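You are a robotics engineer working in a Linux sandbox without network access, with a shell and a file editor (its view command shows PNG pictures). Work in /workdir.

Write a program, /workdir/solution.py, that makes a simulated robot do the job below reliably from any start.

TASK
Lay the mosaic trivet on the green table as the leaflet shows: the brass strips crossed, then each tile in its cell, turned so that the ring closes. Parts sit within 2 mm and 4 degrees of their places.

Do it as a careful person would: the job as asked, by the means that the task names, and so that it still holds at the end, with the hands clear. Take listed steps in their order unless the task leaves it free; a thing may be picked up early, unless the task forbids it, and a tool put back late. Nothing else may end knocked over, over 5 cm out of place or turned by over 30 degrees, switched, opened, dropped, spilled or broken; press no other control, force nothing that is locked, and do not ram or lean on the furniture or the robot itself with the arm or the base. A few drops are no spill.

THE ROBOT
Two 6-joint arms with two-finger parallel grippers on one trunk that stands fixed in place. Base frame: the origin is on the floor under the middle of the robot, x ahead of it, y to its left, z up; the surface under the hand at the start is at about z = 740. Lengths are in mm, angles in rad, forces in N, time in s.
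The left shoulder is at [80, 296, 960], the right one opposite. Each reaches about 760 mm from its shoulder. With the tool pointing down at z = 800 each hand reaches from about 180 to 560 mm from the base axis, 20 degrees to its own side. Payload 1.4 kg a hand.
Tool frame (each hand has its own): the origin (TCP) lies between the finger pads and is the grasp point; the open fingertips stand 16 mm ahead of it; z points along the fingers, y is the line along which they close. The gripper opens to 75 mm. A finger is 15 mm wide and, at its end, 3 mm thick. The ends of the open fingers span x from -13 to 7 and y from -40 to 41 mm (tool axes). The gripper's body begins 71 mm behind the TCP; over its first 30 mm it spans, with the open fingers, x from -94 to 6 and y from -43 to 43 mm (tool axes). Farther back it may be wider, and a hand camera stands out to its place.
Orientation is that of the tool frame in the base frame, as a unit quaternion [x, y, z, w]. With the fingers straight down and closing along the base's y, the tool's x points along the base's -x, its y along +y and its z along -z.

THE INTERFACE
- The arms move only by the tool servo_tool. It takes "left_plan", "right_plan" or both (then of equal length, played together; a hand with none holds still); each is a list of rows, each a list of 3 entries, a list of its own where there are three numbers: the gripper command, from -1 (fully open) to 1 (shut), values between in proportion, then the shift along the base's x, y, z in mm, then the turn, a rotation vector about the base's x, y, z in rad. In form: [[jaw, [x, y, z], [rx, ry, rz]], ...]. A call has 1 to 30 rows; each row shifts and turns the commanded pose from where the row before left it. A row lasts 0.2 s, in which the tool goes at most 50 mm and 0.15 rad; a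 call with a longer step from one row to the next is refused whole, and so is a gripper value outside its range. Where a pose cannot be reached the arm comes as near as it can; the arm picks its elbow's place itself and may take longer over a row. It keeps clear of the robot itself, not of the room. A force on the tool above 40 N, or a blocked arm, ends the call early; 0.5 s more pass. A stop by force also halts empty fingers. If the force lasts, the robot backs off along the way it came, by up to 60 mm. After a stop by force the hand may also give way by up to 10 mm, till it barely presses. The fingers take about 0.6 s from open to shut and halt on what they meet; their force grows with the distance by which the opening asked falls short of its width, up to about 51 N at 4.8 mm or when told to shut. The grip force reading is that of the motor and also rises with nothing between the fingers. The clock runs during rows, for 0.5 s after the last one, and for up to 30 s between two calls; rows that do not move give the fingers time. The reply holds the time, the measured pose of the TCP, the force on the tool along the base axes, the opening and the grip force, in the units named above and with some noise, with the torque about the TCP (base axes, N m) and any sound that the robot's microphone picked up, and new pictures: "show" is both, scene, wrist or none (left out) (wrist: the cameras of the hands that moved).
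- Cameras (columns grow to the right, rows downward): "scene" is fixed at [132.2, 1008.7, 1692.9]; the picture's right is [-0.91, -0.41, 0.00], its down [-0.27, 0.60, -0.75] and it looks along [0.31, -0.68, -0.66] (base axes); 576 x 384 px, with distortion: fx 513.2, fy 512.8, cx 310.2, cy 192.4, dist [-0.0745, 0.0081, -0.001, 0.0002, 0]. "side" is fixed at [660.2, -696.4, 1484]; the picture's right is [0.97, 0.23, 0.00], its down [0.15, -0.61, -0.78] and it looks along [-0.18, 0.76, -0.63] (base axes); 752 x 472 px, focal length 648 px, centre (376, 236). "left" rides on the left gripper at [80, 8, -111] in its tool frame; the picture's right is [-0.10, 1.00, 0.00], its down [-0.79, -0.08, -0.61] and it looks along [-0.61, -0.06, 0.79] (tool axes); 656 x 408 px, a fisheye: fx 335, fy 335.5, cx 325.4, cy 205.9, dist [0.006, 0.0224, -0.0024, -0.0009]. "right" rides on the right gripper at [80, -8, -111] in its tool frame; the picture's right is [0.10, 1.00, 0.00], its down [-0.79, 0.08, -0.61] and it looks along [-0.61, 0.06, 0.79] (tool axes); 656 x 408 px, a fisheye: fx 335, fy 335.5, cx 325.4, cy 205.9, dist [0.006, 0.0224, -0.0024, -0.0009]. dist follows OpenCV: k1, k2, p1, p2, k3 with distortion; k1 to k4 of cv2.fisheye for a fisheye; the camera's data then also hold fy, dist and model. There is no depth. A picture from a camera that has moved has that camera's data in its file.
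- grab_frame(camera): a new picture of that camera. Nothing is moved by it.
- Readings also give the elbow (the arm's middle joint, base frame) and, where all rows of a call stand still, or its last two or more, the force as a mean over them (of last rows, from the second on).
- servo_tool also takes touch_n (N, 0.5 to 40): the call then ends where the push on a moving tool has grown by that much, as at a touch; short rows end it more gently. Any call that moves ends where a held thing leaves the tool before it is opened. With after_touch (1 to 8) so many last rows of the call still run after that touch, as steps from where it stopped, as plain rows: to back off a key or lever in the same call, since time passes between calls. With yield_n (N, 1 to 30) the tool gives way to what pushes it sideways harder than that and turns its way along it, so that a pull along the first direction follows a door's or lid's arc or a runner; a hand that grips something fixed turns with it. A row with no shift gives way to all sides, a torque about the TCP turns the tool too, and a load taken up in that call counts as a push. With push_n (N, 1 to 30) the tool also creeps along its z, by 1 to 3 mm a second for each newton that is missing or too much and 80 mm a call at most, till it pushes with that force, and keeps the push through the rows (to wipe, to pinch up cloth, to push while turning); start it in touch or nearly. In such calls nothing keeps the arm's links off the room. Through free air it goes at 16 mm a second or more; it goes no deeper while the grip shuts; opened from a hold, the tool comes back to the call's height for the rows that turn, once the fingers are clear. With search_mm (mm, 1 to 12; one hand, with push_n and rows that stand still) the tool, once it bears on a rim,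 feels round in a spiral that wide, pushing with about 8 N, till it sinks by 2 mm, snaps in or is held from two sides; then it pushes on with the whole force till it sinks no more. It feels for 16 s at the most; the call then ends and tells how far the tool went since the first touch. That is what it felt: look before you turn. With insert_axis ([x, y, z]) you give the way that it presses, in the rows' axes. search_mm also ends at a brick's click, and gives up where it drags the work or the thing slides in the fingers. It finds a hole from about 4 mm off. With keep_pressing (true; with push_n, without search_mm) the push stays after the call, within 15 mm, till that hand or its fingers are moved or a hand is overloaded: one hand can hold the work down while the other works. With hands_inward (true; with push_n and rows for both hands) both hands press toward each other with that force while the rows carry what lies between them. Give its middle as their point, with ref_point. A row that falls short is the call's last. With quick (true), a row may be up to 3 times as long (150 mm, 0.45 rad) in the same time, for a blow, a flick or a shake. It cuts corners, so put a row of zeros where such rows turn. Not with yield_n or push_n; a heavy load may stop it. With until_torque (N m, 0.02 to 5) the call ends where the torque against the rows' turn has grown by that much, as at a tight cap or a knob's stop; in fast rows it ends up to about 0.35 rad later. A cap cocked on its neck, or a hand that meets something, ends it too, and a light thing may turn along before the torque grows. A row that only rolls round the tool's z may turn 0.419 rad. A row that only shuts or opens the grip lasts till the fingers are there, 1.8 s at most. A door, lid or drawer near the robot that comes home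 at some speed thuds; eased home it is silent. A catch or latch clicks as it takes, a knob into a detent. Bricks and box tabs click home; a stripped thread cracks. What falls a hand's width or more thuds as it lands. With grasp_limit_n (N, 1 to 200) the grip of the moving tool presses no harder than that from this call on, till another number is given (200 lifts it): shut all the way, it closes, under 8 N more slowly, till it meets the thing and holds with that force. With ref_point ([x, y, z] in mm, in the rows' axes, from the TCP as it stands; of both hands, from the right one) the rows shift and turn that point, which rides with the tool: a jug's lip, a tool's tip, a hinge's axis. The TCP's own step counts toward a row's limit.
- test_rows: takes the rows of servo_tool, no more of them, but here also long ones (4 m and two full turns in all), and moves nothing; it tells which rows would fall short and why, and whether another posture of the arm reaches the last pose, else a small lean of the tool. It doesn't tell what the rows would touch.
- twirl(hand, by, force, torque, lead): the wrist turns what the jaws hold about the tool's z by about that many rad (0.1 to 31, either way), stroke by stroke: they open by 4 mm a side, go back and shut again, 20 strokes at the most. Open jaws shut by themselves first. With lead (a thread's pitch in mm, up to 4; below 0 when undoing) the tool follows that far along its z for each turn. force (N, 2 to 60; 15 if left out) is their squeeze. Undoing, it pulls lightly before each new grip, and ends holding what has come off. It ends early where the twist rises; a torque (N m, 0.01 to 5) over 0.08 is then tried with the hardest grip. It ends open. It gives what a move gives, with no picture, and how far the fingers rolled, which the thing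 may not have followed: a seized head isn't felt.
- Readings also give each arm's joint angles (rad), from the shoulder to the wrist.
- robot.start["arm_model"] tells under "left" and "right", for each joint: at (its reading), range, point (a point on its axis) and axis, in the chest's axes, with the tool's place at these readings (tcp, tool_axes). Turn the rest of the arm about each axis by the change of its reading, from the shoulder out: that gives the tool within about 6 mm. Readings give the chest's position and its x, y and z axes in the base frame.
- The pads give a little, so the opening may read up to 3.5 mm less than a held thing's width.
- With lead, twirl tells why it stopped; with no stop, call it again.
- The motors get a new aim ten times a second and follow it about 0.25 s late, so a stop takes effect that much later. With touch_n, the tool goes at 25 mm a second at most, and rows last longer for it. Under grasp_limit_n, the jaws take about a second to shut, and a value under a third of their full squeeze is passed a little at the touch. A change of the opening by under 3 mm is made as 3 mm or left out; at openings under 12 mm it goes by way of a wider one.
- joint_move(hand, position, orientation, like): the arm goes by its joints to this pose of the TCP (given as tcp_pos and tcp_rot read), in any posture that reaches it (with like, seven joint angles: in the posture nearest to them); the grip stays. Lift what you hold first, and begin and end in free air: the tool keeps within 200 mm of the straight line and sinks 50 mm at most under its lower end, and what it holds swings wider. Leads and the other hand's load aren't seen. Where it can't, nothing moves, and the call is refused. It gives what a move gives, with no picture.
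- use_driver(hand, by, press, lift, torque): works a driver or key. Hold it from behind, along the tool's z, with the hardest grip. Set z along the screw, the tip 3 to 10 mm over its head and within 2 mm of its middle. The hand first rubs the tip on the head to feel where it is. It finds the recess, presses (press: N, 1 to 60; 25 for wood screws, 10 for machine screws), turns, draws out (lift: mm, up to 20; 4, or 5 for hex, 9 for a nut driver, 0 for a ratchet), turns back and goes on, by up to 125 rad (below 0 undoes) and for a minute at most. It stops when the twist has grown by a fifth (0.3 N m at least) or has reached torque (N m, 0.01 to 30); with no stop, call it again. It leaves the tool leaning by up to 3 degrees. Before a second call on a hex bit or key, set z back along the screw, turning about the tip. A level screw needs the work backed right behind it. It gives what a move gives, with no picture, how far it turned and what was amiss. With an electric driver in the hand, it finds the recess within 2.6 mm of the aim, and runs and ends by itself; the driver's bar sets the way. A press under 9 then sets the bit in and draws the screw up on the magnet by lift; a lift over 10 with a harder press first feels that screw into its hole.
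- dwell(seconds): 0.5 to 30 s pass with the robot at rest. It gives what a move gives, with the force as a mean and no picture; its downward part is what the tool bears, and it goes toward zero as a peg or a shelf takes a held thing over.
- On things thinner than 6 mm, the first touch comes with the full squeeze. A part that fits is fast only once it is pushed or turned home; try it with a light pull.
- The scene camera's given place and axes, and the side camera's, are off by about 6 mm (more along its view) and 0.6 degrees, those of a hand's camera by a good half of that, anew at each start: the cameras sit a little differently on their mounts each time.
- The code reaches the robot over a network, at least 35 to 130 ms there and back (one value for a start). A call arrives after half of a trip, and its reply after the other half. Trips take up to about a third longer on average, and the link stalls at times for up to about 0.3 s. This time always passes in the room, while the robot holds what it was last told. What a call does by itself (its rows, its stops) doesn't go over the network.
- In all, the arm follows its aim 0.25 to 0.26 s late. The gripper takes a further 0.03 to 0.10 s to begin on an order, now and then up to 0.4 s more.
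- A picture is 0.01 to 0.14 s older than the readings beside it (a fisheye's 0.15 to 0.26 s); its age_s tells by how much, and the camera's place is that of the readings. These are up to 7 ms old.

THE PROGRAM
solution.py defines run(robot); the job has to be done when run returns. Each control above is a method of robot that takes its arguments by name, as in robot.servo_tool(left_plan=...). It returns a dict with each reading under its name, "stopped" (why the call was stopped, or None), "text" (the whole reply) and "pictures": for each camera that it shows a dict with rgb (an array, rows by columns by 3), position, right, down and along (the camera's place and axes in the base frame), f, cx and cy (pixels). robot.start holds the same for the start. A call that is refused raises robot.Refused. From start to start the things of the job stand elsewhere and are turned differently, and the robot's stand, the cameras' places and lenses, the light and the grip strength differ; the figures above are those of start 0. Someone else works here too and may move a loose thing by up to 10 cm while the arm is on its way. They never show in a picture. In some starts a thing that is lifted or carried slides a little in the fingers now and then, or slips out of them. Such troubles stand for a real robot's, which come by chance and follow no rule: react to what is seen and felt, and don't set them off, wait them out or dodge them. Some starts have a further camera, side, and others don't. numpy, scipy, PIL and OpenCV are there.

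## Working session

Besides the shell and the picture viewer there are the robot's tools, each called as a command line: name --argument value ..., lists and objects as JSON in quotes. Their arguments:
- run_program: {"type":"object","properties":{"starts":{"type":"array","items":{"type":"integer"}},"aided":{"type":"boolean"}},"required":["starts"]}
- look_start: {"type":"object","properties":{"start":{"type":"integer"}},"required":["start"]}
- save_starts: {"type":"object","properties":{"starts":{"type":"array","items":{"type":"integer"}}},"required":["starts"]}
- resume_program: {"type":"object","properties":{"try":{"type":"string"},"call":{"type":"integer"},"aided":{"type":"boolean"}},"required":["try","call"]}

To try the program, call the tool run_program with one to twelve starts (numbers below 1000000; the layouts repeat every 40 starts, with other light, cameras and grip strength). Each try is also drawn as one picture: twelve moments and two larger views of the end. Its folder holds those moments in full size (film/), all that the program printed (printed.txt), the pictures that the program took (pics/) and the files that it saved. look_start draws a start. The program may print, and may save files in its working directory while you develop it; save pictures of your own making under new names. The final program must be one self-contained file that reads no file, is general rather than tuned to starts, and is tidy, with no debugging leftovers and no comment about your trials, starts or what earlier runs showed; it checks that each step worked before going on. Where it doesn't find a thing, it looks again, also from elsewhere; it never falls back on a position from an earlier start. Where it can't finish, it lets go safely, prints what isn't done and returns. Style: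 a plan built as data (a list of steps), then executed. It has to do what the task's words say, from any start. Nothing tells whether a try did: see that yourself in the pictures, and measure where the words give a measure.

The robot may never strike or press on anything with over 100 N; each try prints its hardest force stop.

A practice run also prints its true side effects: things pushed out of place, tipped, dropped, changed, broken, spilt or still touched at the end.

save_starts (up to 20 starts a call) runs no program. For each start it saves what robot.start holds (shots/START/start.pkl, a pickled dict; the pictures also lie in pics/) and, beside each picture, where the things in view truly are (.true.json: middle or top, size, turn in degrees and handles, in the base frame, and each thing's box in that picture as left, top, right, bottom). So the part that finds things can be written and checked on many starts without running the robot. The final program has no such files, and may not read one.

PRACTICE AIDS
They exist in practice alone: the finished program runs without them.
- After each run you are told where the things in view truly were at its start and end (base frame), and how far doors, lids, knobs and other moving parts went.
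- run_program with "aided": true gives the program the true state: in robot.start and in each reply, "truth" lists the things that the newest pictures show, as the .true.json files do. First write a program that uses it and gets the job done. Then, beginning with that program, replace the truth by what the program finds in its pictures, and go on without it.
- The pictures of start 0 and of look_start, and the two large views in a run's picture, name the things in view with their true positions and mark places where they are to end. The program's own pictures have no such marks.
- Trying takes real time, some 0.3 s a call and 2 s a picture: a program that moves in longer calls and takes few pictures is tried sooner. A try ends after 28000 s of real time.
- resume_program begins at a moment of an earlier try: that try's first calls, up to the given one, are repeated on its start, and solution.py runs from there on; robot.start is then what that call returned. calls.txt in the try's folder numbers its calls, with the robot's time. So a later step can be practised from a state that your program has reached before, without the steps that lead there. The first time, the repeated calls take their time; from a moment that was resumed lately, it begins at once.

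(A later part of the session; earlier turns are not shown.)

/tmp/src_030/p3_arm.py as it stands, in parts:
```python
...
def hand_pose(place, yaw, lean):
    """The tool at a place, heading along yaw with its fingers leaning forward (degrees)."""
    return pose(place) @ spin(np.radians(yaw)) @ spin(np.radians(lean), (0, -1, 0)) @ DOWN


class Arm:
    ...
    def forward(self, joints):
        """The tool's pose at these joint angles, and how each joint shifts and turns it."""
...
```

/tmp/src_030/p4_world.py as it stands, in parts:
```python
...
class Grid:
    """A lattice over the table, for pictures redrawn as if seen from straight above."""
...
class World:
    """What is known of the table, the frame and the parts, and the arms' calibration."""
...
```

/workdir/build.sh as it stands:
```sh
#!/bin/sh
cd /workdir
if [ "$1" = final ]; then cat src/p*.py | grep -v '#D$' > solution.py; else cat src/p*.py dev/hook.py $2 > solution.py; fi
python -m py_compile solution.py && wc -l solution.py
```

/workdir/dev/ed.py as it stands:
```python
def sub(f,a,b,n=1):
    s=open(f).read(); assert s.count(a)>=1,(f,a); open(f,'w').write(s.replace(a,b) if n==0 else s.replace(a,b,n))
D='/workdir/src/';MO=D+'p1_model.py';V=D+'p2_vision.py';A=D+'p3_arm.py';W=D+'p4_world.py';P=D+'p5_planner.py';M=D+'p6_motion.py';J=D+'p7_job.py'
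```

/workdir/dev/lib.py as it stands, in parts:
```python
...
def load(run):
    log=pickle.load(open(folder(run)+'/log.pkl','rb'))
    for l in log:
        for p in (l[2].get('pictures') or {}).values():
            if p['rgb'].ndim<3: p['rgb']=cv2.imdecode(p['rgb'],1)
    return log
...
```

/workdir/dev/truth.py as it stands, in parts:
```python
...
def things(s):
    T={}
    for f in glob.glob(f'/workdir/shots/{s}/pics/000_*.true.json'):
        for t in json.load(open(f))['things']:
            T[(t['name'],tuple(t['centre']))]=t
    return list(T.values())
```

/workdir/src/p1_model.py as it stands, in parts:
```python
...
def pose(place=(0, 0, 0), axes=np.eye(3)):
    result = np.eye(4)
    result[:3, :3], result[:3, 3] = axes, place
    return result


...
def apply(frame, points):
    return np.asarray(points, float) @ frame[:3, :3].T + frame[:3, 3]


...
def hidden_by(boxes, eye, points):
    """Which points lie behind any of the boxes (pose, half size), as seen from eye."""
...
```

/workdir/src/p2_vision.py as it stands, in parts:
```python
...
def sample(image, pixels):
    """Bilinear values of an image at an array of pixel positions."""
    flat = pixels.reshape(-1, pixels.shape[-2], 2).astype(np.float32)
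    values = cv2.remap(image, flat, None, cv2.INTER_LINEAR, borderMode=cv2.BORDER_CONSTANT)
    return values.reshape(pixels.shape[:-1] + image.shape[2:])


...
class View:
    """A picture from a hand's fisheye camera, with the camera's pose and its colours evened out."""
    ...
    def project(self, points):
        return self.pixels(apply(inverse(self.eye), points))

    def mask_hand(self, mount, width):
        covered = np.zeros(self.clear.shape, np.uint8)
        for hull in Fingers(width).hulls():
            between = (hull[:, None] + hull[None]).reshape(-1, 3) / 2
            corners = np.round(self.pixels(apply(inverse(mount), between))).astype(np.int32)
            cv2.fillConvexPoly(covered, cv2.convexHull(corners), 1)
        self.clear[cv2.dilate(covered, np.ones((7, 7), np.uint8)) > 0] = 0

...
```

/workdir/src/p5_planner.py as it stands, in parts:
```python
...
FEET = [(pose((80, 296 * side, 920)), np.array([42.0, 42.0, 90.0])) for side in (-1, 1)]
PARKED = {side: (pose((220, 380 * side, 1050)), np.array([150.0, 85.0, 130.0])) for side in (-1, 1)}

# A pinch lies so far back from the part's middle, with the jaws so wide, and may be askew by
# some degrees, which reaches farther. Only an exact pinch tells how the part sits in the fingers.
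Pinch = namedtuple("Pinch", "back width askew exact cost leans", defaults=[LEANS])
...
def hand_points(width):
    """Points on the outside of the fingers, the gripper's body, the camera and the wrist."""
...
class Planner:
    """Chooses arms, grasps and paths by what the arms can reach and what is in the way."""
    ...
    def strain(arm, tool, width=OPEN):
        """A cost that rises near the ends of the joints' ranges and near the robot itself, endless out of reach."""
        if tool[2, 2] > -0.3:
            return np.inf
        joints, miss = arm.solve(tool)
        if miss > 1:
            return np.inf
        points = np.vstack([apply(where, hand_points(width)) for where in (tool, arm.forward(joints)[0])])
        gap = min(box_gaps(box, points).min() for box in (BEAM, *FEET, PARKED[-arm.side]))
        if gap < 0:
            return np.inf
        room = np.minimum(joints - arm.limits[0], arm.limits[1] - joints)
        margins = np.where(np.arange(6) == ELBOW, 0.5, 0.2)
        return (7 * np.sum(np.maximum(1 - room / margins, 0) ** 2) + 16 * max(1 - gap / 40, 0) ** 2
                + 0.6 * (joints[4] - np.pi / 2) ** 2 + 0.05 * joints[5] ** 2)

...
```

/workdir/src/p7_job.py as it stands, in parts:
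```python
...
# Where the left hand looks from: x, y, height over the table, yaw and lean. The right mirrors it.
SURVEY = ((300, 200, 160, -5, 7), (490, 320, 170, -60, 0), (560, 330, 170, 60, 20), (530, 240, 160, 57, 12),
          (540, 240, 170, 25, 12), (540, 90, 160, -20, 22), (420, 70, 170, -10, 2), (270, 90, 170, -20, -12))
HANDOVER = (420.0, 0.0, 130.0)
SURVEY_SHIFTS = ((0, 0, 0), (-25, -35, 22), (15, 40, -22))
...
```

```bash
cd /workdir; cat dev/lib.py | head -60; sed -n 1,120p src/p2_vision.py; cat dev/t47.py | head -40
```

```text
import sys,pickle,time,glob,os
sys.path.insert(0,'/workdir/dev')
from mont import *
import truth
for _f in sorted(glob.glob('/workdir/src/p[0-9]*.py'))+['/workdir/dev/hook.py']: exec(compile(open(_f).read(),_f,'exec'))
np.set_printoptions(suppress=True,linewidth=200,precision=2)
LINES=_LINES;LOG=_LOG
def folder(run): return sorted(glob.glob(f'/workdir/runs/{run}*'))[-1]
def load(run):
    log=pickle.load(open(folder(run)+'/log.pkl','rb'))
    for l in log:
        for p in (l[2].get('pictures') or {}).values():
            if p['rgb'].ndim<3: p['rgb']=cv2.imdecode(p['rgb'],1)
    return log
def overlay(view,body,where,boxes=(),im=None,z=2):
    if im is None: im=cv2.resize(np.clip(view.rgb[...,::-1]*(0.6+0.4*view.clear[...,None]),0,255).astype(np.uint8),None,fx=z,fy=z,interpolation=cv2.INTER_CUBIC)
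    sh=outline(view,body,where,boxes)
    if not len(sh.pixels): return im
    o,f=nearest_edges(view,sh,1.5)
    for p,oo,ff in zip(sh.pixels,o,f):
        q=(p+.5)*z-.5
        if abs(q).max()<5000: cv2.circle(im,(int(q[0]*8),int(q[1]*8)),8,(255,255,0) if ff and abs(oo)<.9 else (255,0,255),-1,cv2.LINE_AA,3)
    return im

# ---------------------------------------------------------------------------- pictures

def sample(image, pixels):
    """Bilinear values of an image at an array of pixel positions."""
    flat = pixels.reshape(-1, pixels.shape[-2], 2).astype(np.float32)
    values = cv2.remap(image, flat, None, cv2.INTER_LINEAR, borderMode=cv2.BORDER_CONSTANT)
    return values.reshape(pixels.shape[:-1] + image.shape[2:])


def chroma(colours):
    logs = np.log(np.asarray(colours, np.float32) + 15)
    return logs - logs.mean(-1, keepdims=True)


class View:
    """A picture from a hand's fisheye camera, with the camera's pose and its colours evened out."""

    def __init__(self, picture, eye):
        self.eye = eye
        self.focal = np.array([picture["f"], picture["fy"]])
        self.centre = np.array([picture["cx"], picture["cy"]])
        self.lens = np.r_[np.asarray(picture["dist"], float)[::-1], 1.0]
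        rgb = np.asarray(picture["rgb"], np.float32)
        self.rgb = rgb * (TABLE_COLOUR / self.table_colour(rgb)).astype(np.float32)
        self.clear = np.zeros(rgb.shape[:2], np.float32)
        self.clear[2:-2, 2:-2] = 1
        self.glare = cv2.erode((rgb.min(2) > 235).astype(np.float32), np.ones((5, 5)))
        self.cache = {}

    @staticmethod
    def table_colour(rgb):
        pixels = rgb[::4, ::4].reshape(-1, 3)
        red, green, blue = pixels.T
        table = ((green > 1.03 * red) & (green < 1.35 * red) & (green > 1.05 * blue)
                 & (green < 1.5 * blue) & (green > 75) & (green < 235))
        return np.median(pixels[table], 0) if table.sum() > 150 else TABLE_COLOUR

    def pixels(self, local):
        """Where points given in the camera's axes appear."""
        radius = np.hypot(local[..., 0], local[..., 1]) + 1e-9
        angle = np.minimum(np.arctan2(radius, local[..., 2]), 1.5)
        scale = angle * np.polyval(self.lens, angle * angle) / radius
        return local[..., :2] * scale[..., None] * self.focal + self.centre

    def project(self, points):
        return self.pixels(apply(inverse(self.eye), points))

    def mask_hand(self, mount, width):
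        covered = np.zeros(self.clear.shape, np.uint8)
        for hull in Fingers(width).hulls():
            between = (hull[:, None] + hull[None]).reshape(-1, 3) / 2
            corners = np.round(self.pixels(apply(inverse(mount), between))).astype(np.int32)
            cv2.fillConvexPoly(covered, cv2.convexHull(corners), 1)
        self.clear[cv2.dilate(covered, np.ones((7, 7), np.uint8)) > 0] = 0

    def look(self, name, blur=0.0):
        """An image that is higher where the picture has the named look, in units of a clear step."""
        if (name, blur) not in self.cache:
            self.cache[name, blur] = (cv2.GaussianBlur(self.look(name), (0, 0), blur) if blur
                                      else self.sharp_look(name).astype(np.float32))
        return self.cache[name, blur]

    def sharp_look(self, name):
        if name == "dark":
            return -np.log(self.rgb.max(2) + 25) / 0.35
        if name == "iron":
            # Sheen makes the frame's top as light as the shaded table, but not as green.
            return 0.3 * self.look("dark") - np.log(self.rgb + 25) @ (-5, 10, -5)
        if name == "white":
            return np.log(self.rgb.min(2) + 25) / 0.35
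        if name == "grey":
            return -np.ptp(self.rgb, axis=2) / 20
        if name == "brass":
            red, green, blue = np.moveaxis(chroma(self.rgb), 2, 0)
            return (np.minimum(red, green) - blue) / 0.25
        if name == "glinting brass":
            glints = cv2.morphologyEx(np.log(self.rgb.mean(2) + 25), cv2.MORPH_TOPHAT, np.ones((7, 7)))
            return self.look("brass") + np.clip(glints - 0.05, 0, 0.4) / 0.14
        return -np.linalg.norm(chroma(self.rgb) - chroma(TILES[name][2]), axis=2) / 0.2

    def steps(self, looks, pixels, normals, blur):
        """How much more the inner side of each edge point has its look than the outer, from -1 to 1."""
        reach = normals * (0.7 + blur)
        result = np.zeros(pixels.shape[:-1])
        for name in np.unique(looks):
            mine = looks == name
            image, at = self.look(name, blur), pixels[..., mine, :]
            result[..., mine] = sample(image, at + reach[mine]) - sample(image, at - reach[mine])
        return np.tanh(result) * (sample(self.clear, pixels + reach) * sample(self.clear, pixels - reach) > 0.99)


# ---------------------------------------------------------------------------- fitting

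# A fitted pose, what the picture tells about it (an inverse covariance), the share of the
# visible outline that was met by edges, and the share of the outline that was visible.
Fit = namedtuple("Fit", "pose information support visible")
Outline = namedtuple("Outline", "edges pixels normals slopes")


def outline(view, body, where, boxes):
    """The body's edges as they would appear, with each point's motion across its edge."""
    local = inverse(view.eye) @ where
    edges = body.edges(inverse(local)[:3, 3])
    edges = chosen(edges, ~hidden_by(boxes, view.eye[:3, 3], apply(where, edges.points)))
    pixels = view.pixels(apply(local, edges.points))
    motion = np.stack([view.pixels(apply(local, edges.points + 0.1 * axis)) - pixels
                       for axis in np.eye(3)], 2) / 0.1
    normals = unit(np.einsum("nij,nj->ni", motion, edges.along))[:, ::-1] * (1, -1)
    across = np.einsum("ni,nij->nj", normals, motion)
    side = np.where((across * edges.inward).sum(1) < 0, -1.0, 1.0)[:, None]
    across *= side
    return Outline(edges, pixels, normals * side, np.c_[across, np.cross(edges.points, across)])


def search(view, body, where, covariance, boxes, random):
    """The pose near the given one whose outline best parts the looks, found from coarse to fine."""
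    edges, pixels, normals, slopes = outline(view, body, where, boxes)
    size = np.array(view.clear.shape[::-1])
    near = np.flatnonzero((np.abs(pixels - size / 2) < size / 2 + 30).all(1))
from bench import *
L=load('032_start8')
ims=[]
for n,v,body,a in cases('032_start8','tile',['find_tiles']):
    if 95<=n<=110 and body.colour=='brown':
        b=Fit(*a['best']); print(n,a['origin'][1],v.eye[:3,3].round(),a['expected'][:3,3].round(),b.pose[:3,3].round(),'%.2f %.2f'%(b.support,b.visible))
FA=pickle.load(open(folder('032_start8')+'/fitargs.pkl','rb'))
seen={f['origin'][:2]:f for f in FA if f['origin'][0] and 95<=f['origin'][0]<=110}
T=pose((192,-151,746.5))@spin(np.radians(-46))
for (n,h),f in sorted(seen.items()):
    v=View(L[n][2]['pictures'][h],f['eye']); v.mask_hand(*f['origin'][2:])
    p=v.project(T[None,:3,3])[0]
    if 0<p[0]<656 and 0<p[1]<408 and np.linalg.norm(v.eye[:3,3]-T[:3,3])<420:
        eye=v.eye[:3,3]
        c=[(round(s,2),pt,w[:3,3].round().tolist(),tile_colour(v,pt,w)) for s,pt,w in tile_candidates(v,740,Grid(2.5,eye[:2]-260,eye[:2]+340),{'corner'}) if np.linalg.norm((w-T)[:2,3])<40]
        print(n,h,eye.round(),p.round(),c)
        ims.append(L[n][2]['pictures'][h]['rgb'][::-1,::-1,::-1])
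cv2.imwrite('../view/a.png',cv2.hconcat(ims[:3]))
```

```bash
cd /workdir; export PYTHONPATH=dev:$PYTHONPATH; python - <<'E'
from ed import *
sub(P,'''        points = np.vstack([apply(where, hand_points(width)) for where in (tool, arm.forward(joints)[0])])
''','''        hand = np.vstack([hand_points(width), BODY_GUARD])
        points = np.vstack([apply(where, hand) for where in (tool, arm.forward(joints)[0])])
''')
sub(P,'''PARKED = {side: (pose((220, 380 * side, 1050)), np.array([150.0, 85.0, 130.0])) for side in (-1, 1)}
''','''PARKED = {side: (pose((220, 380 * side, 1050)), np.array([150.0, 85.0, 130.0])) for side in (-1, 1)}
# The corners of the room round the gripper's body that the robot keeps clear of itself.
BODY_GUARD = np.array(list(product((-90, 0), (-62, 62), [-55])))
''')
E
cat dev/truth.py; cat dev/world.py | head -40; cat > dev/t48.py <<'E'
from lib import *
import json
pts=[]
for s in range(30):
    f=glob.glob(f'/workdir/shots/{s}/pics/*scene*.true.json')
    j=json.load(open(f[0]))
    if s==0: print(str(j)[:600])
E
cd dev; python t48.py
```

```text
import json,glob,os
def things(s):
    T={}
    for f in glob.glob(f'/workdir/shots/{s}/pics/000_*.true.json'):
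        for t in json.load(open(f))['things']:
            T[(t['name'],tuple(t['centre']))]=t
    return list(T.values())
from lib import *
# world.py run...: replay a run's first survey and keep the World
class Fake:
    Refused=Exception
    def __init__(s,log): s.log=log;s.start=log[0][2];s.i=0
    def servo_tool(s,show='none',**k):
        if show=='wrist':
            s.i+=1
            while not s.log[s.i][2].get('pictures'): s.i+=1
        return s.log[s.i][2]
if __name__=='__main__':
  for n in sys.argv[1:]:
    del LINES[:];t0=time.time()
    job=Job(Fake(load(n)));job.survey();W=job.world
    pickle.dump(W,open(f'/tmp/w{n.split("start")[1]}.pkl','wb'))
    print(n,'%.0f s'%(time.time()-t0),[c for c,t in W.tiles.items() if t.pose is None],len(W.strips),LINES[-1])
{'time_s': 0.0, 'things': [{'name': 'brass strip', 'centre': [508.0, -23.0, 753.0], 'size': [167.0, 3.0, 10.0], 'yaw': 1.0, 'tilt': 0, 'foot_top_z': [748.0, 758.0], 'box': [308, 169, 360, 183]}, {'name': 'brass strip', 'centre': [509.0, -59.0, 753.0], 'size': [167.0, 3.0, 10.0], 'yaw': 1.0, 'tilt': 0, 'foot_top_z': [748.0, 758.0], 'box': [314, 162, 338, 171]}, {'name': 'brass strip', 'centre': [510.0, -95.0, 753.0], 'size': [167.0, 3.0, 10.0], 'yaw': 1.0, 'tilt': 180, 'foot_top_z': [748.0, 758.0], 'box': [318, 155, 340, 163]}, {'name': 'brass strip', 'centre': [510.0, -131.0, 753.0], 'size': [Traceback (most recent call last):
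  File "/workdir/dev/t48.py", line 6, in <module>
    j=json.load(open(f[0]))
                     ~^^^
IndexError: list index out of range
```

```bash
cd /workdir/dev; cat > t48.py <<'E'
from lib import *
pts=[]
for s in range(30):
    for t in truth.things(s):
        if 'tile' in t['name'] and t['size'][0]<60: pts.append((s,*t['centre']))
pts=np.array(pts); print(len(pts),pts.min(0),pts.max(0))
print(pts[np.argsort(pts[:,1])][:14].tolist())
print(pts[np.argsort(pts[:,2])][:6].tolist());print(pts[np.argsort(-pts[:,2])][:6].tolist())
L=load('030_start5'); W=World(L[0][2]); 
def cover(SV,sh=(0,0,0)):
    g=Grid(10,(180,-520),(720,520)); P=g.points(750); C=np.zeros(P.shape[:2]); 
    for arm in W.arms.values():
        pic=L[0][2]['pictures'][arm.hand]
        for x,y,h,yaw,lean in SV:
            T=hand_pose((x+sh[0],(y+sh[1])*arm.side,740+h),(yaw+sh[2])*arm.side,lean)
            st=Planner.strain(arm,T)
            if arm.side>0: print((x,y,h,yaw,lean),'strain %.1f'%st,(T@arm.mount)[:3,3].round())
            v=View(pic,T@arm.mount); v.mask_hand(arm.mount,75)
            ok=np.ones(P.shape[:2],bool)
            for dx,dy in product((-45,0,45),(-45,0,45)):
                Q=P+(dx,dy,0)
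                ok&=sample(v.clear,v.project(Q))>.99
            for dx in (-30,0):
                ok&=~hidden_by([(pose((0,0,826)),np.array([159,500,36.]))],v.eye[:3,3],(P+(dx,0,0)).reshape(-1,3)).reshape(ok.shape)
            way=v.eye[:3,3]-P; d=np.linalg.norm(way,axis=2)
            q=way[...,2]/d*(250/d)
            C+=ok*(q>0.55)
    return g,C
def draw(g,C):
    im=cv2.applyColorMap((np.clip(C,0,5)*50).astype(np.uint8),cv2.COLORMAP_VIRIDIS)
    im=cv2.resize(im,None,fx=8,fy=8,interpolation=cv2.INTER_NEAREST)
    for s,x,y,z in pts: cv2.circle(im,(int((y+525)*.8),int((x-175)*.8)),2,(0,0,255),-1)
    return im[::-1,::-1]
if __name__=='__main__':
    a=draw(*cover(SURVEY))
    b=draw(*cover(eval(sys.argv[1])))
    cv2.imwrite('../view/a.png',cv2.vconcat([a,b]))
E
python t48.py "((270, 230, 170, -5, -12),)+SURVEY[1:]"
```

```text
225 [   0.  208. -403.  746.] [ 29. 784. 413. 746.]
[[9.0, 208.0, 98.0, 746.0], [14.0, 223.0, 140.0, 746.0], [8.0, 258.0, 171.0, 746.0], [8.0, 274.0, 29.0, 746.0], [18.0, 274.0, 116.0, 746.0], [11.0, 283.0, 60.0, 746.0], [24.0, 285.0, 109.0, 746.0], [22.0, 296.0, 80.0, 746.0], [13.0, 301.0, 70.0, 746.0], [10.0, 306.0, -102.0, 746.0], [28.0, 308.0, 152.0, 746.0], [20.0, 310.0, 262.0, 746.0], [17.0, 312.0, 89.0, 746.0], [10.0, 312.0, 98.0, 746.0]]
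[[15.0, 559.0, -403.0, 746.0], [15.0, 678.0, -403.0, 746.0], [11.0, 483.0, -401.0, 746.0], [27.0, 609.0, -395.0, 746.0], [24.0, 478.0, -387.0, 746.0], [19.0, 681.0, -384.0, 746.0]]
[[0.0, 654.0, 413.0, 746.0], [0.0, 545.0, 398.0, 746.0], [29.0, 680.0, 384.0, 746.0], [3.0, 344.0, 367.0, 746.0], [29.0, 451.0, 360.0, 746.0], [29.0, 561.0, 358.0, 746.0]]
(300, 200, 160, -5, 7) strain 0.0 [ 208.  216. 1000.]
(490, 320, 170, -60, 0) strain 0.1 [ 457.  394. 1020.]
(560, 330, 170, 60, 20) strain 0.5 [496. 236. 986.]
(530, 240, 160, 57, 12) strain 0.1 [468. 159. 991.]
(540, 240, 170, 25, 12) strain 0.4 [ 444.  204. 1001.]
(540, 90, 160, -20, 22) strain 0.0 [434. 137. 972.]
(420, 70, 170, -10, 2) strain 0.0 [ 338.   93. 1017.]
(270, 90, 170, -20, -12) strain 0.0 [ 220.  117. 1035.]
(270, 230, 170, -5, -12) strain 0.0 [ 215.  243. 1035.]
(490, 320, 170, -60, 0) strain 0.1 [ 457.  394. 1020.]
(560, 330, 170, 60, 20) strain 0.5 [496. 236. 986.]
(530, 240, 160, 57, 12) strain 0.1 [468. 159. 991.]
(540, 240, 170, 25, 12) strain 0.4 [ 444.  204. 1001.]
(540, 90, 160, -20, 22) strain 0.0 [434. 137. 972.]
(420, 70, 170, -10, 2) strain 0.0 [ 338.   93. 1017.]
(270, 90, 170, -20, -12) strain 0.0 [ 220.  117. 1035.]
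```

View /workdir/view/a.png

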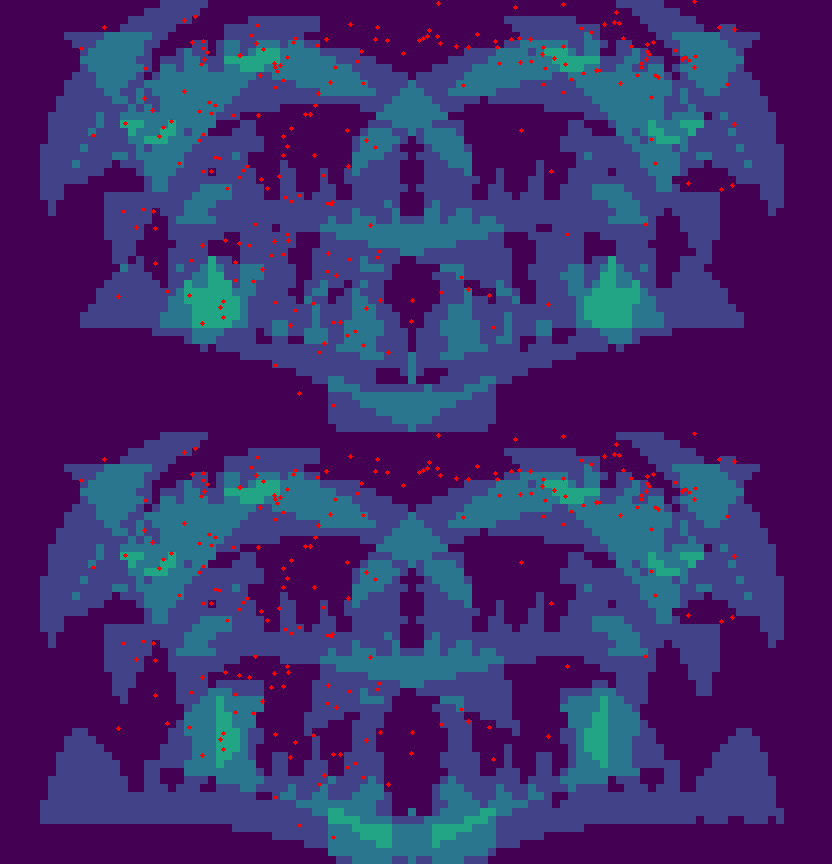

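```bash
cd /workdir/dev; sed -i 's/product((-45,0,45),(-45,0,45))/product((-33,0,33),(-33,0,33))/; s/q>0.55/q>0.42/' t48.py; python t48.py "((255, 235, 160, -5, -24),)+SURVEY" | tail -9 | head -2
```

```text
(255, 235, 160, -5, -24) strain 0.0 [ 227.  246. 1034.]
(300, 200, 160, -5, 7) strain 0.0 [ 208.  216. 1000.]
```

View /workdir/view/a.png

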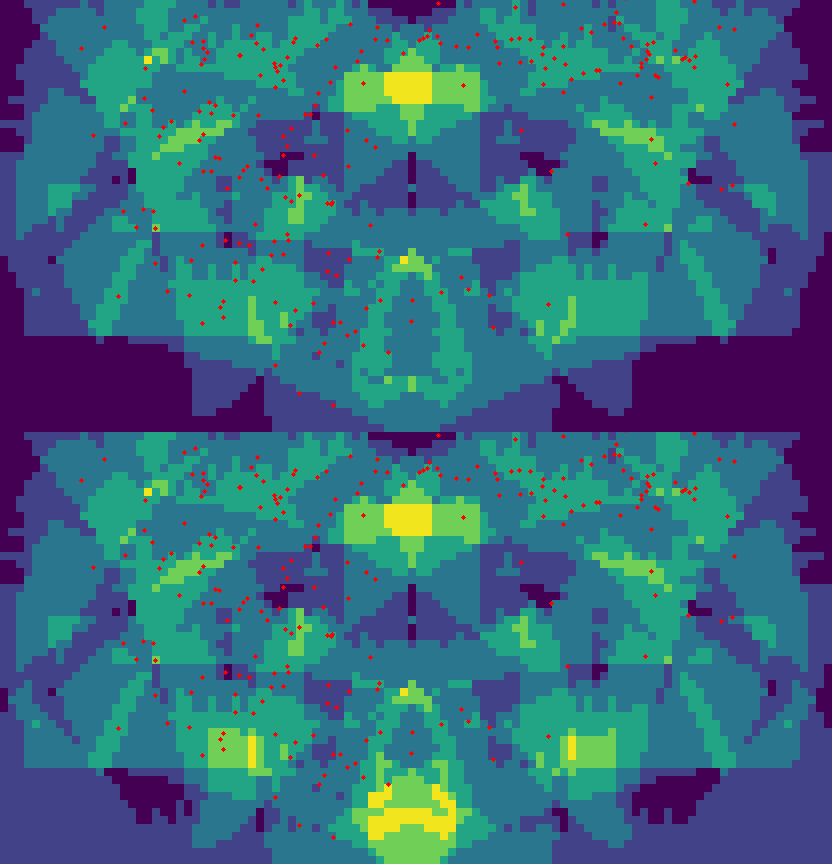

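```bash
cd /workdir; export PYTHONPATH=dev:$PYTHONPATH; python - <<'E'
from ed import *
sub(J,'''SURVEY = ((300, 200, 160, -5, 7), (490, 320, 170, -60, 0), (560, 330, 170, 60, 20), (530, 240, 160, 57, 12),
          (540, 240, 170, 25, 12), (540, 90, 160, -20, 22), (420, 70, 170, -10, 2), (270, 90, 170, -20, -12))
''','''SURVEY = ((255, 235, 160, -5, -24), (300, 200, 160, -5, 7), (490, 320, 170, -60, 0),
          (560, 330, 170, 60, 20), (530, 240, 160, 57, 12), (540, 240, 170, 25, 12),
          (540, 90, 160, -20, 22), (420, 70, 170, -10, 2), (270, 90, 170, -20, -12))
''')
E
./build.sh; cp -r src /tmp/src_033; cat sum.sh; cat dev/hook.py
```

```text
2187 solution.py
#!/bin/sh
# sum.sh run: troubles and costly moves
for d in /workdir/runs/$1_*; do echo "== $d"; grep -E "TROUBLE|pull |probe" $d/trace.txt | sed 's/  */ /g' | cut -c1-130; done


# ======================= development hook
import pickle as _pickle, traceback as _tb, time as _time, os as _os
np.set_printoptions(suppress=True, linewidth=200, precision=1)
_LOG, _LINES, _SHOW, _FITS = [], [], None, []
def dbg(*a, level=1):
    line = "%3d " % (len(_LOG) - 1) + " ".join(str(x) for x in a)
    _LINES.append(line)
    if level == 0: print(line)
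def dbg_step(a, b, axes=None):
    s = world_step(a, b)
    R = (a if axes is None else axes)[:3, :3]
    return "%s %s" % ((s[:3] @ R).round(1), np.degrees(s[3:] @ R).round(1))
def dbg_world(w):
    dbg("strips", [t.pose[:3, 3].round().tolist() for t in w.strips])
    dbg("tiles", {c: t.pose[:3, 3].round().tolist() if t.pose is not None else None for c, t in w.tiles.items()})
    dbg("errors", [(a.errors * np.r_[[1000] * 6, 1, 1, 1]).round() for a in w.arms.values()])
def show(view, body, seen, boxes, name):
    shape = outline(view, body, seen.pose, boxes)
    if len(shape.pixels):
        o, f = nearest_edges(view, shape, 1.5)
        _FITS.append((len(_LOG) - 1, name, shape.pixels.astype(np.float32), f & (np.abs(o) < .9)))
def shot(job, arm):
    r = job.motion.play({arm: []}, rest=1, show="both")
    if "truth" not in r: return
    T = r["truth"]; T = T["things"] if isinstance(T, dict) else T
    mid = (arm.tool @ arm.grip)[:3, 3]
    s = min((t for t in T if "strip" in t["name"]), key=lambda t: np.linalg.norm(np.array(t["centre"]) - mid))
    t = max((t for t in T if "tile" in t["name"]), key=lambda t: t["centre"][0])
    dbg("model", mid.round(), "slope %.0f" % np.degrees(np.arcsin(-(arm.tool @ arm.grip)[2, 0])), "lean %.0f" % lean_of(arm.tool), "true", s["centre"], s["yaw"], s["tilt"], s["foot_top_z"], "tile", t["centre"], t["yaw"], "w", arm.width, level=0)
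class _Logged:
    def __init__(s, robot):
        s.robot, s.start, s.Refused = robot, robot.start, robot.Refused
        s.note("start", {}, robot.start)
    def note(s, name, k, r):
        r = dict(r)
        r["pictures"] = {c: {**p, "rgb": cv2.imencode(".png", np.asarray(p["rgb"]), [cv2.IMWRITE_PNG_COMPRESSION, 1])[1]} for c, p in (r.get("pictures") or {}).items()}
        _LOG.append((name, k, r))
    def __getattr__(s, name):
        def call(**k):
            r = getattr(s.robot, name)(**k)
            for p in (r.get("pictures") or {}).values(): p["_n"] = len(_LOG)
            s.note(name, k, r)
            if r.get("stopped"): dbg("STOPPED", r["stopped"][:150], level=0)
            for key in r:
                if "sound" in key or "heard" in key: dbg("SOUND", r[key], level=0)
            return r
        return call
_run = run
def run(robot):
    t0 = _time.process_time()
    try:
        _run(_Logged(robot))
    except Exception:
        print(_tb.format_exc()[-700:]); _LINES.append(_tb.format_exc())
    finally:
        print("calls", len(_LOG), "pictures", sum(len(l[2]["pictures"]) for l in _LOG), "cpu %.0f" % (_time.process_time() - t0))
        open("trace.txt", "w").write("\n".join(_LINES) + "\n")
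        _pickle.dump(_LOG, open("log.pkl", "wb")); _pickle.dump(_FITS, open("fits.pkl", "wb")); _pickle.dump(_FITARGS, open("fitargs.pkl", "wb"))
_FITARGS = []
def dbg_fit(view, body, expected, covariance, boxes, best):
    import sys as _s
    kind = ("frame", [(getattr(p, "colour", None), p.seat) for p in body.parts]) if isinstance(body, Frame) else ("tile", body.colour) if isinstance(body, Tile) else ("strip", None) if isinstance(body, Strip) else None
    f = _s._getframe(2); names = [f.f_code.co_name, f.f_back and f.f_back.f_code.co_name]
    if kind and getattr(view, "origin", None): _FITARGS.append(dict(origin=view.origin, eye=view.eye.copy(), kind=kind, expected=expected, cov=covariance, boxes=list(boxes), by=names, best=tuple(best)))
_view0 = Arm.view
def _view(self, picture, joints):
    v = _view0(self, picture, joints); v.origin = (picture.get("_n"), self.hand, self.mount, self.width); return v
Arm.view = _view
```

run_program --starts '[8,9,0,1,2,3,7,13]'

```text
start 8: the program ran to its end; ended at 1166 s after 382 calls; force stops 0; side effects: none; picture: runs/033_start8/film.png
truly, at the start (base frame, mm): brass strip middle [389.0, -305.0, 745.0], turned 16.0 degrees; brass strip middle [594.0, -290.0, 745.0], turned 169.0 degrees; brass strip middle [416.0, -198.0, 753.0], turned -6.0 degrees; brass strip middle [413.0, -234.0, 753.0], turned -6.0 degrees; blue mosaic tile middle [552.0, -137.0, 746.0], turned -103.0 degrees; orange mosaic tile middle [736.0, 279.0, 746.0], turned -57.0 degrees; green mosaic tile middle [502.0, 211.0, 746.0], turned -69.0 degrees; red mosaic tile middle [667.0, -14.0, 746.0], turned 157.0 degrees; black mosaic tile middle [258.0, 171.0, 746.0], turned 76.0 degrees; teal mosaic tile middle [386.0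, 321.0, 746.0], turned -17.0 degrees; yellow mosaic tile middle [638.0, -149.0, 746.0], turned 155.0 degrees; purple mosaic tile middle [605.0, 171.0, 746.0], turned -49.0 degrees; brown mosaic tile middle [274.0, 29.0, 746.0], turned -40.0 degrees; strip holder middle [418.0, -180.0, 747.0], turned -96.0 degrees; trivet frame middle [505.0, 10.0, 751.0], turned -90.0 degrees; amber carafe middle [420.0, -380.0, 774.0], turned -90.0 degrees
truly, at the end (base frame, mm): brass strip middle [453.0, 10.0, 757.0], turned 90.0 degrees; brass strip middle [507.0, 10.0, 757.0], turned -90.0 degrees; brass strip middle [480.0, 37.0, 757.0], turned 0.0 degrees; brass strip middle [480.0, -18.0, 757.0], turned 0.0 degrees; blue mosaic tile middle [534.0, 65.0, 758.0], turned -90.0 degrees; orange mosaic tile middle [535.0, 9.0, 758.0], turned -90.0 degrees; green mosaic tile middle [535.0, -45.0, 758.0], turned -90.0 degrees; red mosaic tile middle [480.0, 65.0, 758.0], turned -90.0 degrees; black mosaic tile middle [480.0, 10.0, 758.0], turned 0.0 degrees; teal mosaic tile middle [480.0, -44.0, 758.0], turned -90.0 degrees; yellow mosaic tile middle [425.0, 64.0, 758.0], turned -90.0 degrees; purple mosaic tile middle [426.0, 10.0, 758.0], turned -90.0 degrees; brown mosaic tile middle [425.0, -45.0, 758.0], turned -90.0 degrees; amber carafe middle [420.0, -380.0, 774.0], turned -90.0 degrees; walnut ring middle [460.0, -504.0, 745.0], turned -86.0 degrees; grounds glass middle [515.0, -380.0, 774.0], turned -90.0 degrees
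254 STOPPED stopped in row 7 (left hand): the held thing left the tool; the commanded pose is now the measured one
orange tile: stopped in row 7 (left hand): the held thing left the tool; the commanded pose is now the measured one
The trivet is laid.
calls 383 pictures 121 cpu 296

start 9: the simulator could not run this start; take another

start 0: the simulator could not run this start; take another

start 1: the program ran to its end; ended at 1151 s after 377 calls; force stops 0; side effects: none; picture: runs/033_start1/film.png
truly, at the start (base frame, mm): brass strip middle [391.0, -109.0, 745.0], turned -179.0 degrees; brass strip middle [475.0, -172.0, 753.0], turned 0.0 degrees; brass strip middle [475.0, -208.0, 753.0], turned 0.0 degrees; brass strip middle [475.0, -244.0, 753.0], turned 0.0 degrees; blue mosaic tile middle [511.0, -304.0, 746.0], turned -169.0 degrees; orange mosaic tile middle [463.0, 150.0, 746.0], turned -29.0 degrees; green mosaic tile middle [556.0, 311.0, 746.0], turned 53.0 degrees; red mosaic tile middle [662.0, -302.0, 746.0], turned 169.0 degrees; black mosaic tile middle [408.0, 262.0, 746.0], turned 150.0 degrees; teal mosaic tile middle [662.0, 148.0, 746.0], turned 111.0 degrees; yellow mosaic tile middle [616.0, -199.0, 746.0], turned 53.0 degrees; purple mosaic tile middle [430.0, 344.0, 746.0], turned 159.0 degrees; brown mosaic tile middle [662.0, 274.0, 746.0], turned 87.0 degrees; amber carafe middle [420.0, -380.0, 774.0], turned -90.0 degrees; walnut ring middle [460.0, -504.0, 745.0], turned -86.0 degrees; grounds glass middle [515.0, -380.0, 774.0], turned -90.0 degrees
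truly, at the end (base frame, mm): brass strip middle [507.0, 10.0, 757.0], turned 90.0 degrees; brass strip middle [453.0, 9.0, 757.0], turned 90.0 degrees; brass strip middle [480.0, 37.0, 757.0], turned 0.0 degrees; brass strip middle [480.0, -18.0, 757.0], turned 0.0 degrees; blue mosaic tile middle [534.0, 65.0, 758.0], turned -90.0 degrees; orange mosaic tile middle [535.0, 9.0, 758.0], turned -90.0 degrees; green mosaic tile middle [534.0, -45.0, 758.0], turned -90.0 degrees; red mosaic tile middle [480.0, 65.0, 758.0], turned -90.0 degrees; black mosaic tile middle [480.0, 10.0, 758.0], turned -180.0 degrees; teal mosaic tile middle [480.0, -45.0, 758.0], turned -90.0 degrees; yellow mosaic tile middle [426.0, 65.0, 758.0], turned -90.0 degrees; purple mosaic tile middle [426.0, 10.0, 758.0], turned -90.0 degrees; brown mosaic tile middle [426.0, -44.0, 758.0], turned -90.0 degrees; amber carafe middle [420.0, -380.0, 774.0], turned -90.0 degrees; walnut ring middle [460.0, -504.0, 745.0], turned -86.0 degrees; grounds glass middle [515.0, -380.0, 774.0], turned -90.0 degrees
The trivet is laid.
calls 378 pictures 105 cpu 282

start 2: the program ran to its end; ended at 1446 s after 468 calls; force stops 0; side effects: none; picture: runs/033_start2/film.png
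truly, at the start (base frame, mm): brass strip middle [478.0, -213.0, 753.0], turned -10.0 degrees; brass strip middle [278.0, -68.0, 745.0], turned -108.0 degrees; brass strip middle [466.0, -284.0, 753.0], turned -10.0 degrees; brass strip middle [460.0, -319.0, 753.0], turned -10.0 degrees; blue mosaic tile middle [674.0, -225.0, 746.0], turned -2.0 degrees; orange mosaic tile middle [408.0, 203.0, 746.0], turned -71.0 degrees; green mosaic tile middle [572.0, 133.0, 746.0], turned -152.0 degrees; red mosaic tile middle [652.0, -329.0, 746.0], turned 177.0 degrees; black mosaic tile middle [664.0, 30.0, 746.0], turned -106.0 degrees; teal mosaic tile middle [689.0, 284.0, 746.0], turned 7.0 degrees; yellow mosaic tile middle [656.0, -107.0, 746.0], turned -159.0 degrees; purple mosaic tile middle [587.0, 253.0, 746.0], turned 76.0 degrees; brown mosaic tile middle [491.0, 188.0, 746.0], turned -169.0 degrees; trivet frame middle [504.0, -40.0, 751.0], turned -90.0 degrees; strip holder middle [469.0, -266.0, 747.0], turned -100.0 degrees; amber carafe middle [420.0, -430.0, 774.0], turned -90.0 degrees
truly, at the end (base frame, mm): brass strip middle [507.0, -40.0, 757.0], turned 90.0 degrees; brass strip middle [453.0, -40.0, 757.0], turned -90.0 degrees; brass strip middle [480.0, -13.0, 757.0], turned 0.0 degrees; brass strip middle [480.0, -67.0, 757.0], turned 0.0 degrees; blue mosaic tile middle [535.0, 13.0, 758.0], turned -90.0 degrees; orange mosaic tile middle [534.0, -41.0, 758.0], turned -90.0 degrees; green mosaic tile middle [535.0, -95.0, 758.0], turned -90.0 degrees; red mosaic tile middle [480.0, 14.0, 758.0], turned -89.0 degrees; black mosaic tile middle [480.0, -40.0, 758.0], turned 90.0 degrees; teal mosaic tile middle [479.0, -94.0, 758.0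], turned -90.0 degrees; yellow mosaic tile middle [426.0, 14.0, 758.0], turned -90.0 degrees; purple mosaic tile middle [426.0, -40.0, 758.0], turned -90.0 degrees; brown mosaic tile middle [426.0, -95.0, 758.0], turned -90.0 degrees; amber carafe middle [420.0, -430.0, 774.0], turned -90.0 degrees; strip holder middle [469.0, -269.0, 747.0], turned -100.0 degrees; grounds glass middle [515.0, -430.0, 774.0], turned -90.0 degrees
378 STOPPED stopped in row 7 (right hand): the held thing left the tool; the commanded pose is now the measured one
green tile: stopped in row 7 (right hand): the held thing left the tool; the commanded pose is now the measured one
The trivet is laid.
calls 469 pictures 133 cpu 325

start 3: the program ran to its end; ended at 1282 s after 411 calls; force stops 0; side effects: none; picture: runs/033_start3/film.png
truly, at the start (base frame, mm): brass strip middle [346.0, -83.0, 753.0], turned -4.0 degrees; brass strip middle [343.0, -119.0, 753.0], turned -4.0 degrees; brass strip middle [341.0, -155.0, 753.0], turned -4.0 degrees; brass strip middle [338.0, -191.0, 753.0], turned -4.0 degrees; blue mosaic tile middle [637.0, -136.0, 746.0], turned 98.0 degrees; orange mosaic tile middle [344.0, 367.0, 746.0], turned 52.0 degrees; green mosaic tile middle [429.0, 321.0, 746.0], turned -151.0 degrees; red mosaic tile middle [500.0, -174.0, 746.0], turned 129.0 degrees; black mosaic tile middle [660.0, 194.0, 746.0], turned -4.0 degrees; teal mosaic tile middle [583.0, 246.0, 746.0], turned -95.0 degrees; yellow mosaic tile middle [664.0, -9.0, 746.0], turned 94.0 degrees; purple mosaic tile middle [577.0, 324.0, 746.0], turned 158.0 degrees; brown mosaic tile middle [345.0, 278.0, 746.0], turned -60.0 degrees; amber carafe middle [420.0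, -330.0, 774.0], turned -90.0 degrees; walnut ring middle [460.0, -454.0, 745.0], turned -86.0 degrees; grounds glass middle [515.0, -330.0, 774.0], turned -90.0 degrees
truly, at the end (base frame, mm): brass strip middle [507.0, 60.0, 757.0], turned -90.0 degrees; brass strip middle [453.0, 60.0, 757.0], turned -90.0 degrees; brass strip middle [480.0, 87.0, 757.0], turned 0.0 degrees; brass strip middle [480.0, 33.0, 757.0], turned 0.0 degrees; blue mosaic tile middle [534.0, 115.0, 758.0], turned -90.0 degrees; orange mosaic tile middle [535.0, 59.0, 758.0], turned -90.0 degrees; green mosaic tile middle [534.0, 5.0, 758.0], turned -90.0 degrees; red mosaic tile middle [480.0, 115.0, 758.0], turned -90.0 degrees; black mosaic tile middle [479.0, 60.0, 758.0], turned 0.0 degrees; teal mosaic tile middle [480.0, 6.0, 758.0], turned -90.0 degrees; yellow mosaic tile middle [426.0, 115.0, 758.0], turned -90.0 degrees; purple mosaic tile middle [426.0, 59.0, 758.0], turned -90.0 degrees; brown mosaic tile middle [426.0, 5.0, 758.0], turned -90.0 degrees; amber carafe middle [420.0, -330.0, 774.0], turned -90.0 degrees; walnut ring middle [460.0, -454.0, 745.0], turned -86.0 degrees; grounds glass middle [515.0, -330.0, 774.0], turned -90.0 degrees
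red tile: the red tile isn't where it was
The trivet is laid.
calls 412 pictures 126 cpu 334

start 7: the simulator could not run this start; take another

start 13: the program ran to its end; ended at 1666 s after 543 calls; force stops 0; side effects: none; picture: runs/033_start13/film.png
truly, at the start (base frame, mm): brass strip middle [587.0, -433.0, 745.0], turned 178.0 degrees; brass strip middle [580.0, -402.0, 745.0], turned 1.0 degrees; brass strip middle [455.0, -333.0, 753.0], turned 0.0 degrees; brass strip middle [455.0, -369.0, 753.0], turned 0.0 degrees; blue mosaic tile middle [667.0, -264.0, 746.0], turned -2.0 degrees; orange mosaic tile middle [610.0, 61.0, 746.0], turned -163.0 degrees; green mosaic tile middle [301.0, 70.0, 746.0], turned -172.0 degrees; red mosaic tile middle [639.0, -347.0, 746.0], turned -57.0 degrees; black mosaic tile middle [683.0, 193.0, 746.0], turned -46.0 degrees; teal mosaic tile middle [570.0, 192.0, 746.0], turned 164.0 degrees; yellow mosaic tile middle [666.0, -124.0, 746.0], turned 174.0 degrees; purple mosaic tile middle [378.0, 187.0, 746.0], turned -96.0 degrees; brown mosaic tile middle [398.0, 104.0, 746.0], turned 172.0 degrees; amber carafe middle [420.0, -480.0, 774.0], turned -90.0 degrees; walnut ring middle [460.0, -604.0, 745.0], turned -86.0 degrees; grounds glass middle [515.0, -480.0, 774.0], turned -90.0 degrees
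truly, at the end (base frame, mm): brass strip middle [453.0, -90.0, 757.0], turned -90.0 degrees; brass strip middle [507.0, -90.0, 757.0], turned 90.0 degrees; brass strip middle [480.0, -63.0, 757.0], turned 0.0 degrees; brass strip middle [480.0, -118.0, 757.0], turned 0.0 degrees; blue mosaic tile middle [535.0, -36.0, 758.0], turned -90.0 degrees; orange mosaic tile middle [535.0, -91.0, 758.0], turned -90.0 degrees; green mosaic tile middle [534.0, -145.0, 758.0], turned -90.0 degrees; red mosaic tile middle [480.0, -36.0, 758.0], turned -90.0 degrees; black mosaic tile middle [480.0, -90.0, 758.0], turned -180.0 degrees; teal mosaic tile middle [480.0, -144.0, 758.0], turned -90.0 degrees; yellow mosaic tile middle [425.0, -35.0, 758.0], turned -90.0 degrees; purple mosaic tile middle [426.0, -90.0, 758.0], turned -90.0 degrees; brown mosaic tile middle [426.0, -145.0, 758.0], turned -90.0 degrees; amber carafe middle [420.0, -480.0, 774.0], turned -90.0 degrees; strip holder middle [455.0, -314.0, 747.0], turned -90.0 degrees; grounds glass middle [515.0, -480.0, 774.0], turned -90.0 degrees
black tile: the black tile isn't where it was
yellow tile: the yellow tile doesn't go in
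The trivet is laid.
calls 544 pictures 169 cpu 412
```

```bash
cd /workdir; ls -d runs/033*; for s in 9 0 7; do ls runs/033_start$s 2>/dev/null | head; done; ./sum.sh 033; df -h /workdir /tmp | cat; free -g; nproc
```

```text
runs/033_start0
runs/033_start1
runs/033_start13
runs/033_start2
runs/033_start3
runs/033_start7
runs/033_start8
runs/033_start9
pics
printed.txt
solution.py
pics
printed.txt
solution.py
pics
printed.txt
solution.py
== /workdir/runs/033_start0
== /workdir/runs/033_start1
== /workdir/runs/033_start13
172 TROUBLE the black tile isn't where it was
416 TROUBLE the yellow tile doesn't go in
== /workdir/runs/033_start2
378 TROUBLE stopped in row 7 (right hand): the held thing left the tool; the commanded pose is now the measured one
== /workdir/runs/033_start3
215 TROUBLE the red tile isn't where it was
== /workdir/runs/033_start7
== /workdir/runs/033_start8
254 TROUBLE stopped in row 7 (left hand): the held thing left the tool; the commanded pose is now the measured one
== /workdir/runs/033_start9
Filesystem      Size  Used Avail Use% Mounted on
/dev/vda        252G  7.6G   74G  10% /
/dev/vda        252G  7.6G   74G  10% /
               total        used        free      shared  buff/cache   available
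Mem:               3           0           3           0           0           3
Swap:              0           0           0
2grep: /workdir/runs/033_start0/trace.txt: No such file or directory
grep: /workdir/runs/033_start7/trace.txt: No such file or directory
grep: /workdir/runs/033_start9/trace.txt: No such file or directory
```

```bash
cd /workdir; for s in 9 0 7; do echo == $s; cat runs/033_start$s/printed.txt | tail -5; ls runs/033_start$s/pics | wc -l;  ls -la --time-style=full-iso runs/033_start$s/pics | tail -2; done; ls -la --time-style=full-iso runs/033_start*/printed.txt; du -sh runs/033*; ls -la runs/033_start1
```

```text
== 9
44
-rw-r--r-- 1 agent agent    272 1970-01-01 00:00:00.000000000 +0000 026_right.json
-rw-r--r-- 1 agent agent 393780 1970-01-01 00:00:00.000000000 +0000 026_right.png
== 0
44
-rw-r--r-- 1 agent agent    271 1970-01-01 00:00:00.000000000 +0000 026_right.json
-rw-r--r-- 1 agent agent 295347 1970-01-01 00:00:00.000000000 +0000 026_right.png
== 7
44
-rw-r--r-- 1 agent agent    272 1970-01-01 00:00:00.000000000 +0000 027_right.json
-rw-r--r-- 1 agent agent 324425 1970-01-01 00:00:00.000000000 +0000 027_right.png
-rw-r--r-- 1 agent agent   0 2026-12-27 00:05:16.640164400 +0000 runs/033_start0/printed.txt
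-rw-r--r-- 1 agent agent  51 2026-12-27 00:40:35.459142098 +0000 runs/033_start1/printed.txt
-rw-r--r-- 1 agent agent 140 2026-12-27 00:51:24.163112965 +0000 runs/033_start13/printed.txt
-rw-r--r-- 1 agent agent 283 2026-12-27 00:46:12.035126983 +0000 runs/033_start2/printed.txt
-rw-r--r-- 1 agent agent  93 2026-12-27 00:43:40.571133785 +0000 runs/033_start3/printed.txt
-rw-r--r-- 1 agent agent   0 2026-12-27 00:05:16.399237263 +0000 runs/033_start7/printed.txt
-rw-r--r-- 1 agent agent 282 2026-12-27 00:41:27.003139783 +0000 runs/033_start8/printed.txt
-rw-r--r-- 1 agent agent   0 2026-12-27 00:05:19.558746538 +0000 runs/033_start9/printed.txt
8.8M	runs/033_start0
89M	runs/033_start1
129M	runs/033_start13
105M	runs/033_start2
100M	runs/033_start3
8.5M	runs/033_start7
99M	runs/033_start8
9.7M	runs/033_start9
total 45816
drwxr-xr-x  4 agent agent     4096 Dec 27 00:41 .
drwxr-xr-x 76 agent agent     4096 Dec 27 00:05 ..
-rw-r--r--  1 agent agent     8571 Jan  1  1970 calls.txt
drwxr-xr-x  2 agent agent     4096 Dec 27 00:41 film
-rw-r--r--  1 agent agent  1770745 Jan  1  1970 film.png
-rw-r--r--  1 agent agent   693597 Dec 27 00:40 fitargs.pkl
-rw-r--r--  1 agent agent   237160 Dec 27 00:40 fits.pkl
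-rw-r--r--  1 agent agent 44028209 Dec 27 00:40 log.pkl
drwxr-xr-x  2 agent agent    12288 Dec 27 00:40 pics
-rw-r--r--  1 agent agent       51 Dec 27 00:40 printed.txt
-rw-r--r--  1 agent agent   110414 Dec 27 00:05 solution.py
-rw-r--r--  1 agent agent    22153 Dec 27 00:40 trace.txt
```

```bash
cd /workdir; cat tr.sh; ./tr.sh 033_start13 388 430 'glide'
```

```text
#!/bin/sh
# tr.sh run from to [grep -v pattern]
d=$(ls -d /workdir/runs/$1* | tail -1)
awk -v a=${2:-0} -v b=${3:-9999} '$1+0>=a && $1+0<=b && $1 ~ /^[0-9]+$/' $d/trace.txt | grep -Ev "${4:-zzzz}" | sed 's/  */ /g; s/\. / /g; s/\.\]/]/g; s/\[ /[/g' | cut -c1-200
389 frame sup 0.95 vis 0.55 chi 0.9
389 align [-2.9 0.5 -3.6 0.1]
390 align [-1.1 0 -2.3 -0.2]
391 went lead [4.3 3.3 6.3] [3.6 2.6 10.3] [4.5 -4.8 -0 ] [-1 -1] 49.0
392 went lead [0.6 0.1 6.7] [0.6 -0.2 7.3] [0.3 -1 -0.4] [-1 -1] 49.0
395 held sup 0.83 vis 0.72 [0 0.3 0.4] [0.1 -0.6 0.5]
395 frame sup 0.90 vis 0.53 chi 1.3
397 frame sup 0.90 vis 0.53 chi 0.6
397 align [-0.3 -0.1 -0.4 0.2]
398 went lead [1.3 1.6 4.8] [0.8 0.8 8.5] [4.2 -4.3 -0.5] [-1 -1] 49.0
399 went lead [1.2 -0.4 7.2] [1.3 -0.6 7.9] [0.4 -1.1 -0.3] [-1 -1] 49.0
402 held sup 0.84 vis 0.72 [0.1 0 0 ] [-0 -0.1 0.4]
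402 frame sup 0.90 vis 0.53 chi 0.7
404 frame sup 0.91 vis 0.54 chi 0.4
404 align [-1.2 0.3 -0.6 -0.2]
405 went lead [1.8 1.7 5.5] [1.2 1 9.2] [4.1 -4.4 -0.1] [-1 -1] 49.0
406 went lead [1.1 -0.7 7 ] [1 -0.8 7.6] [0.4 -1 -0 ] [-1 -1] 49.0
409 held sup 0.87 vis 0.72 [-0.1 0.1 0.1] [0.1 0.1 -0.1]
409 frame sup 0.91 vis 0.53 chi 0.5
411 frame sup 0.90 vis 0.55 chi 0.3
411 align [-2.3 0.7 -1.2 -0.2]
412 align [-1.6 1.1 -2.2 0 ]
413 went lead [4.3 2.5 6.4] [3.6 1.8 10.5] [4.6 -5 -0.1] [-1 -1] 49.0
414 went lead [1 -1 7.3] [0.9 -1.1 7.9] [0.3 -1 -0.1] [-1 -1] 49.0
416 TROUBLE the yellow tile doesn't go in
```

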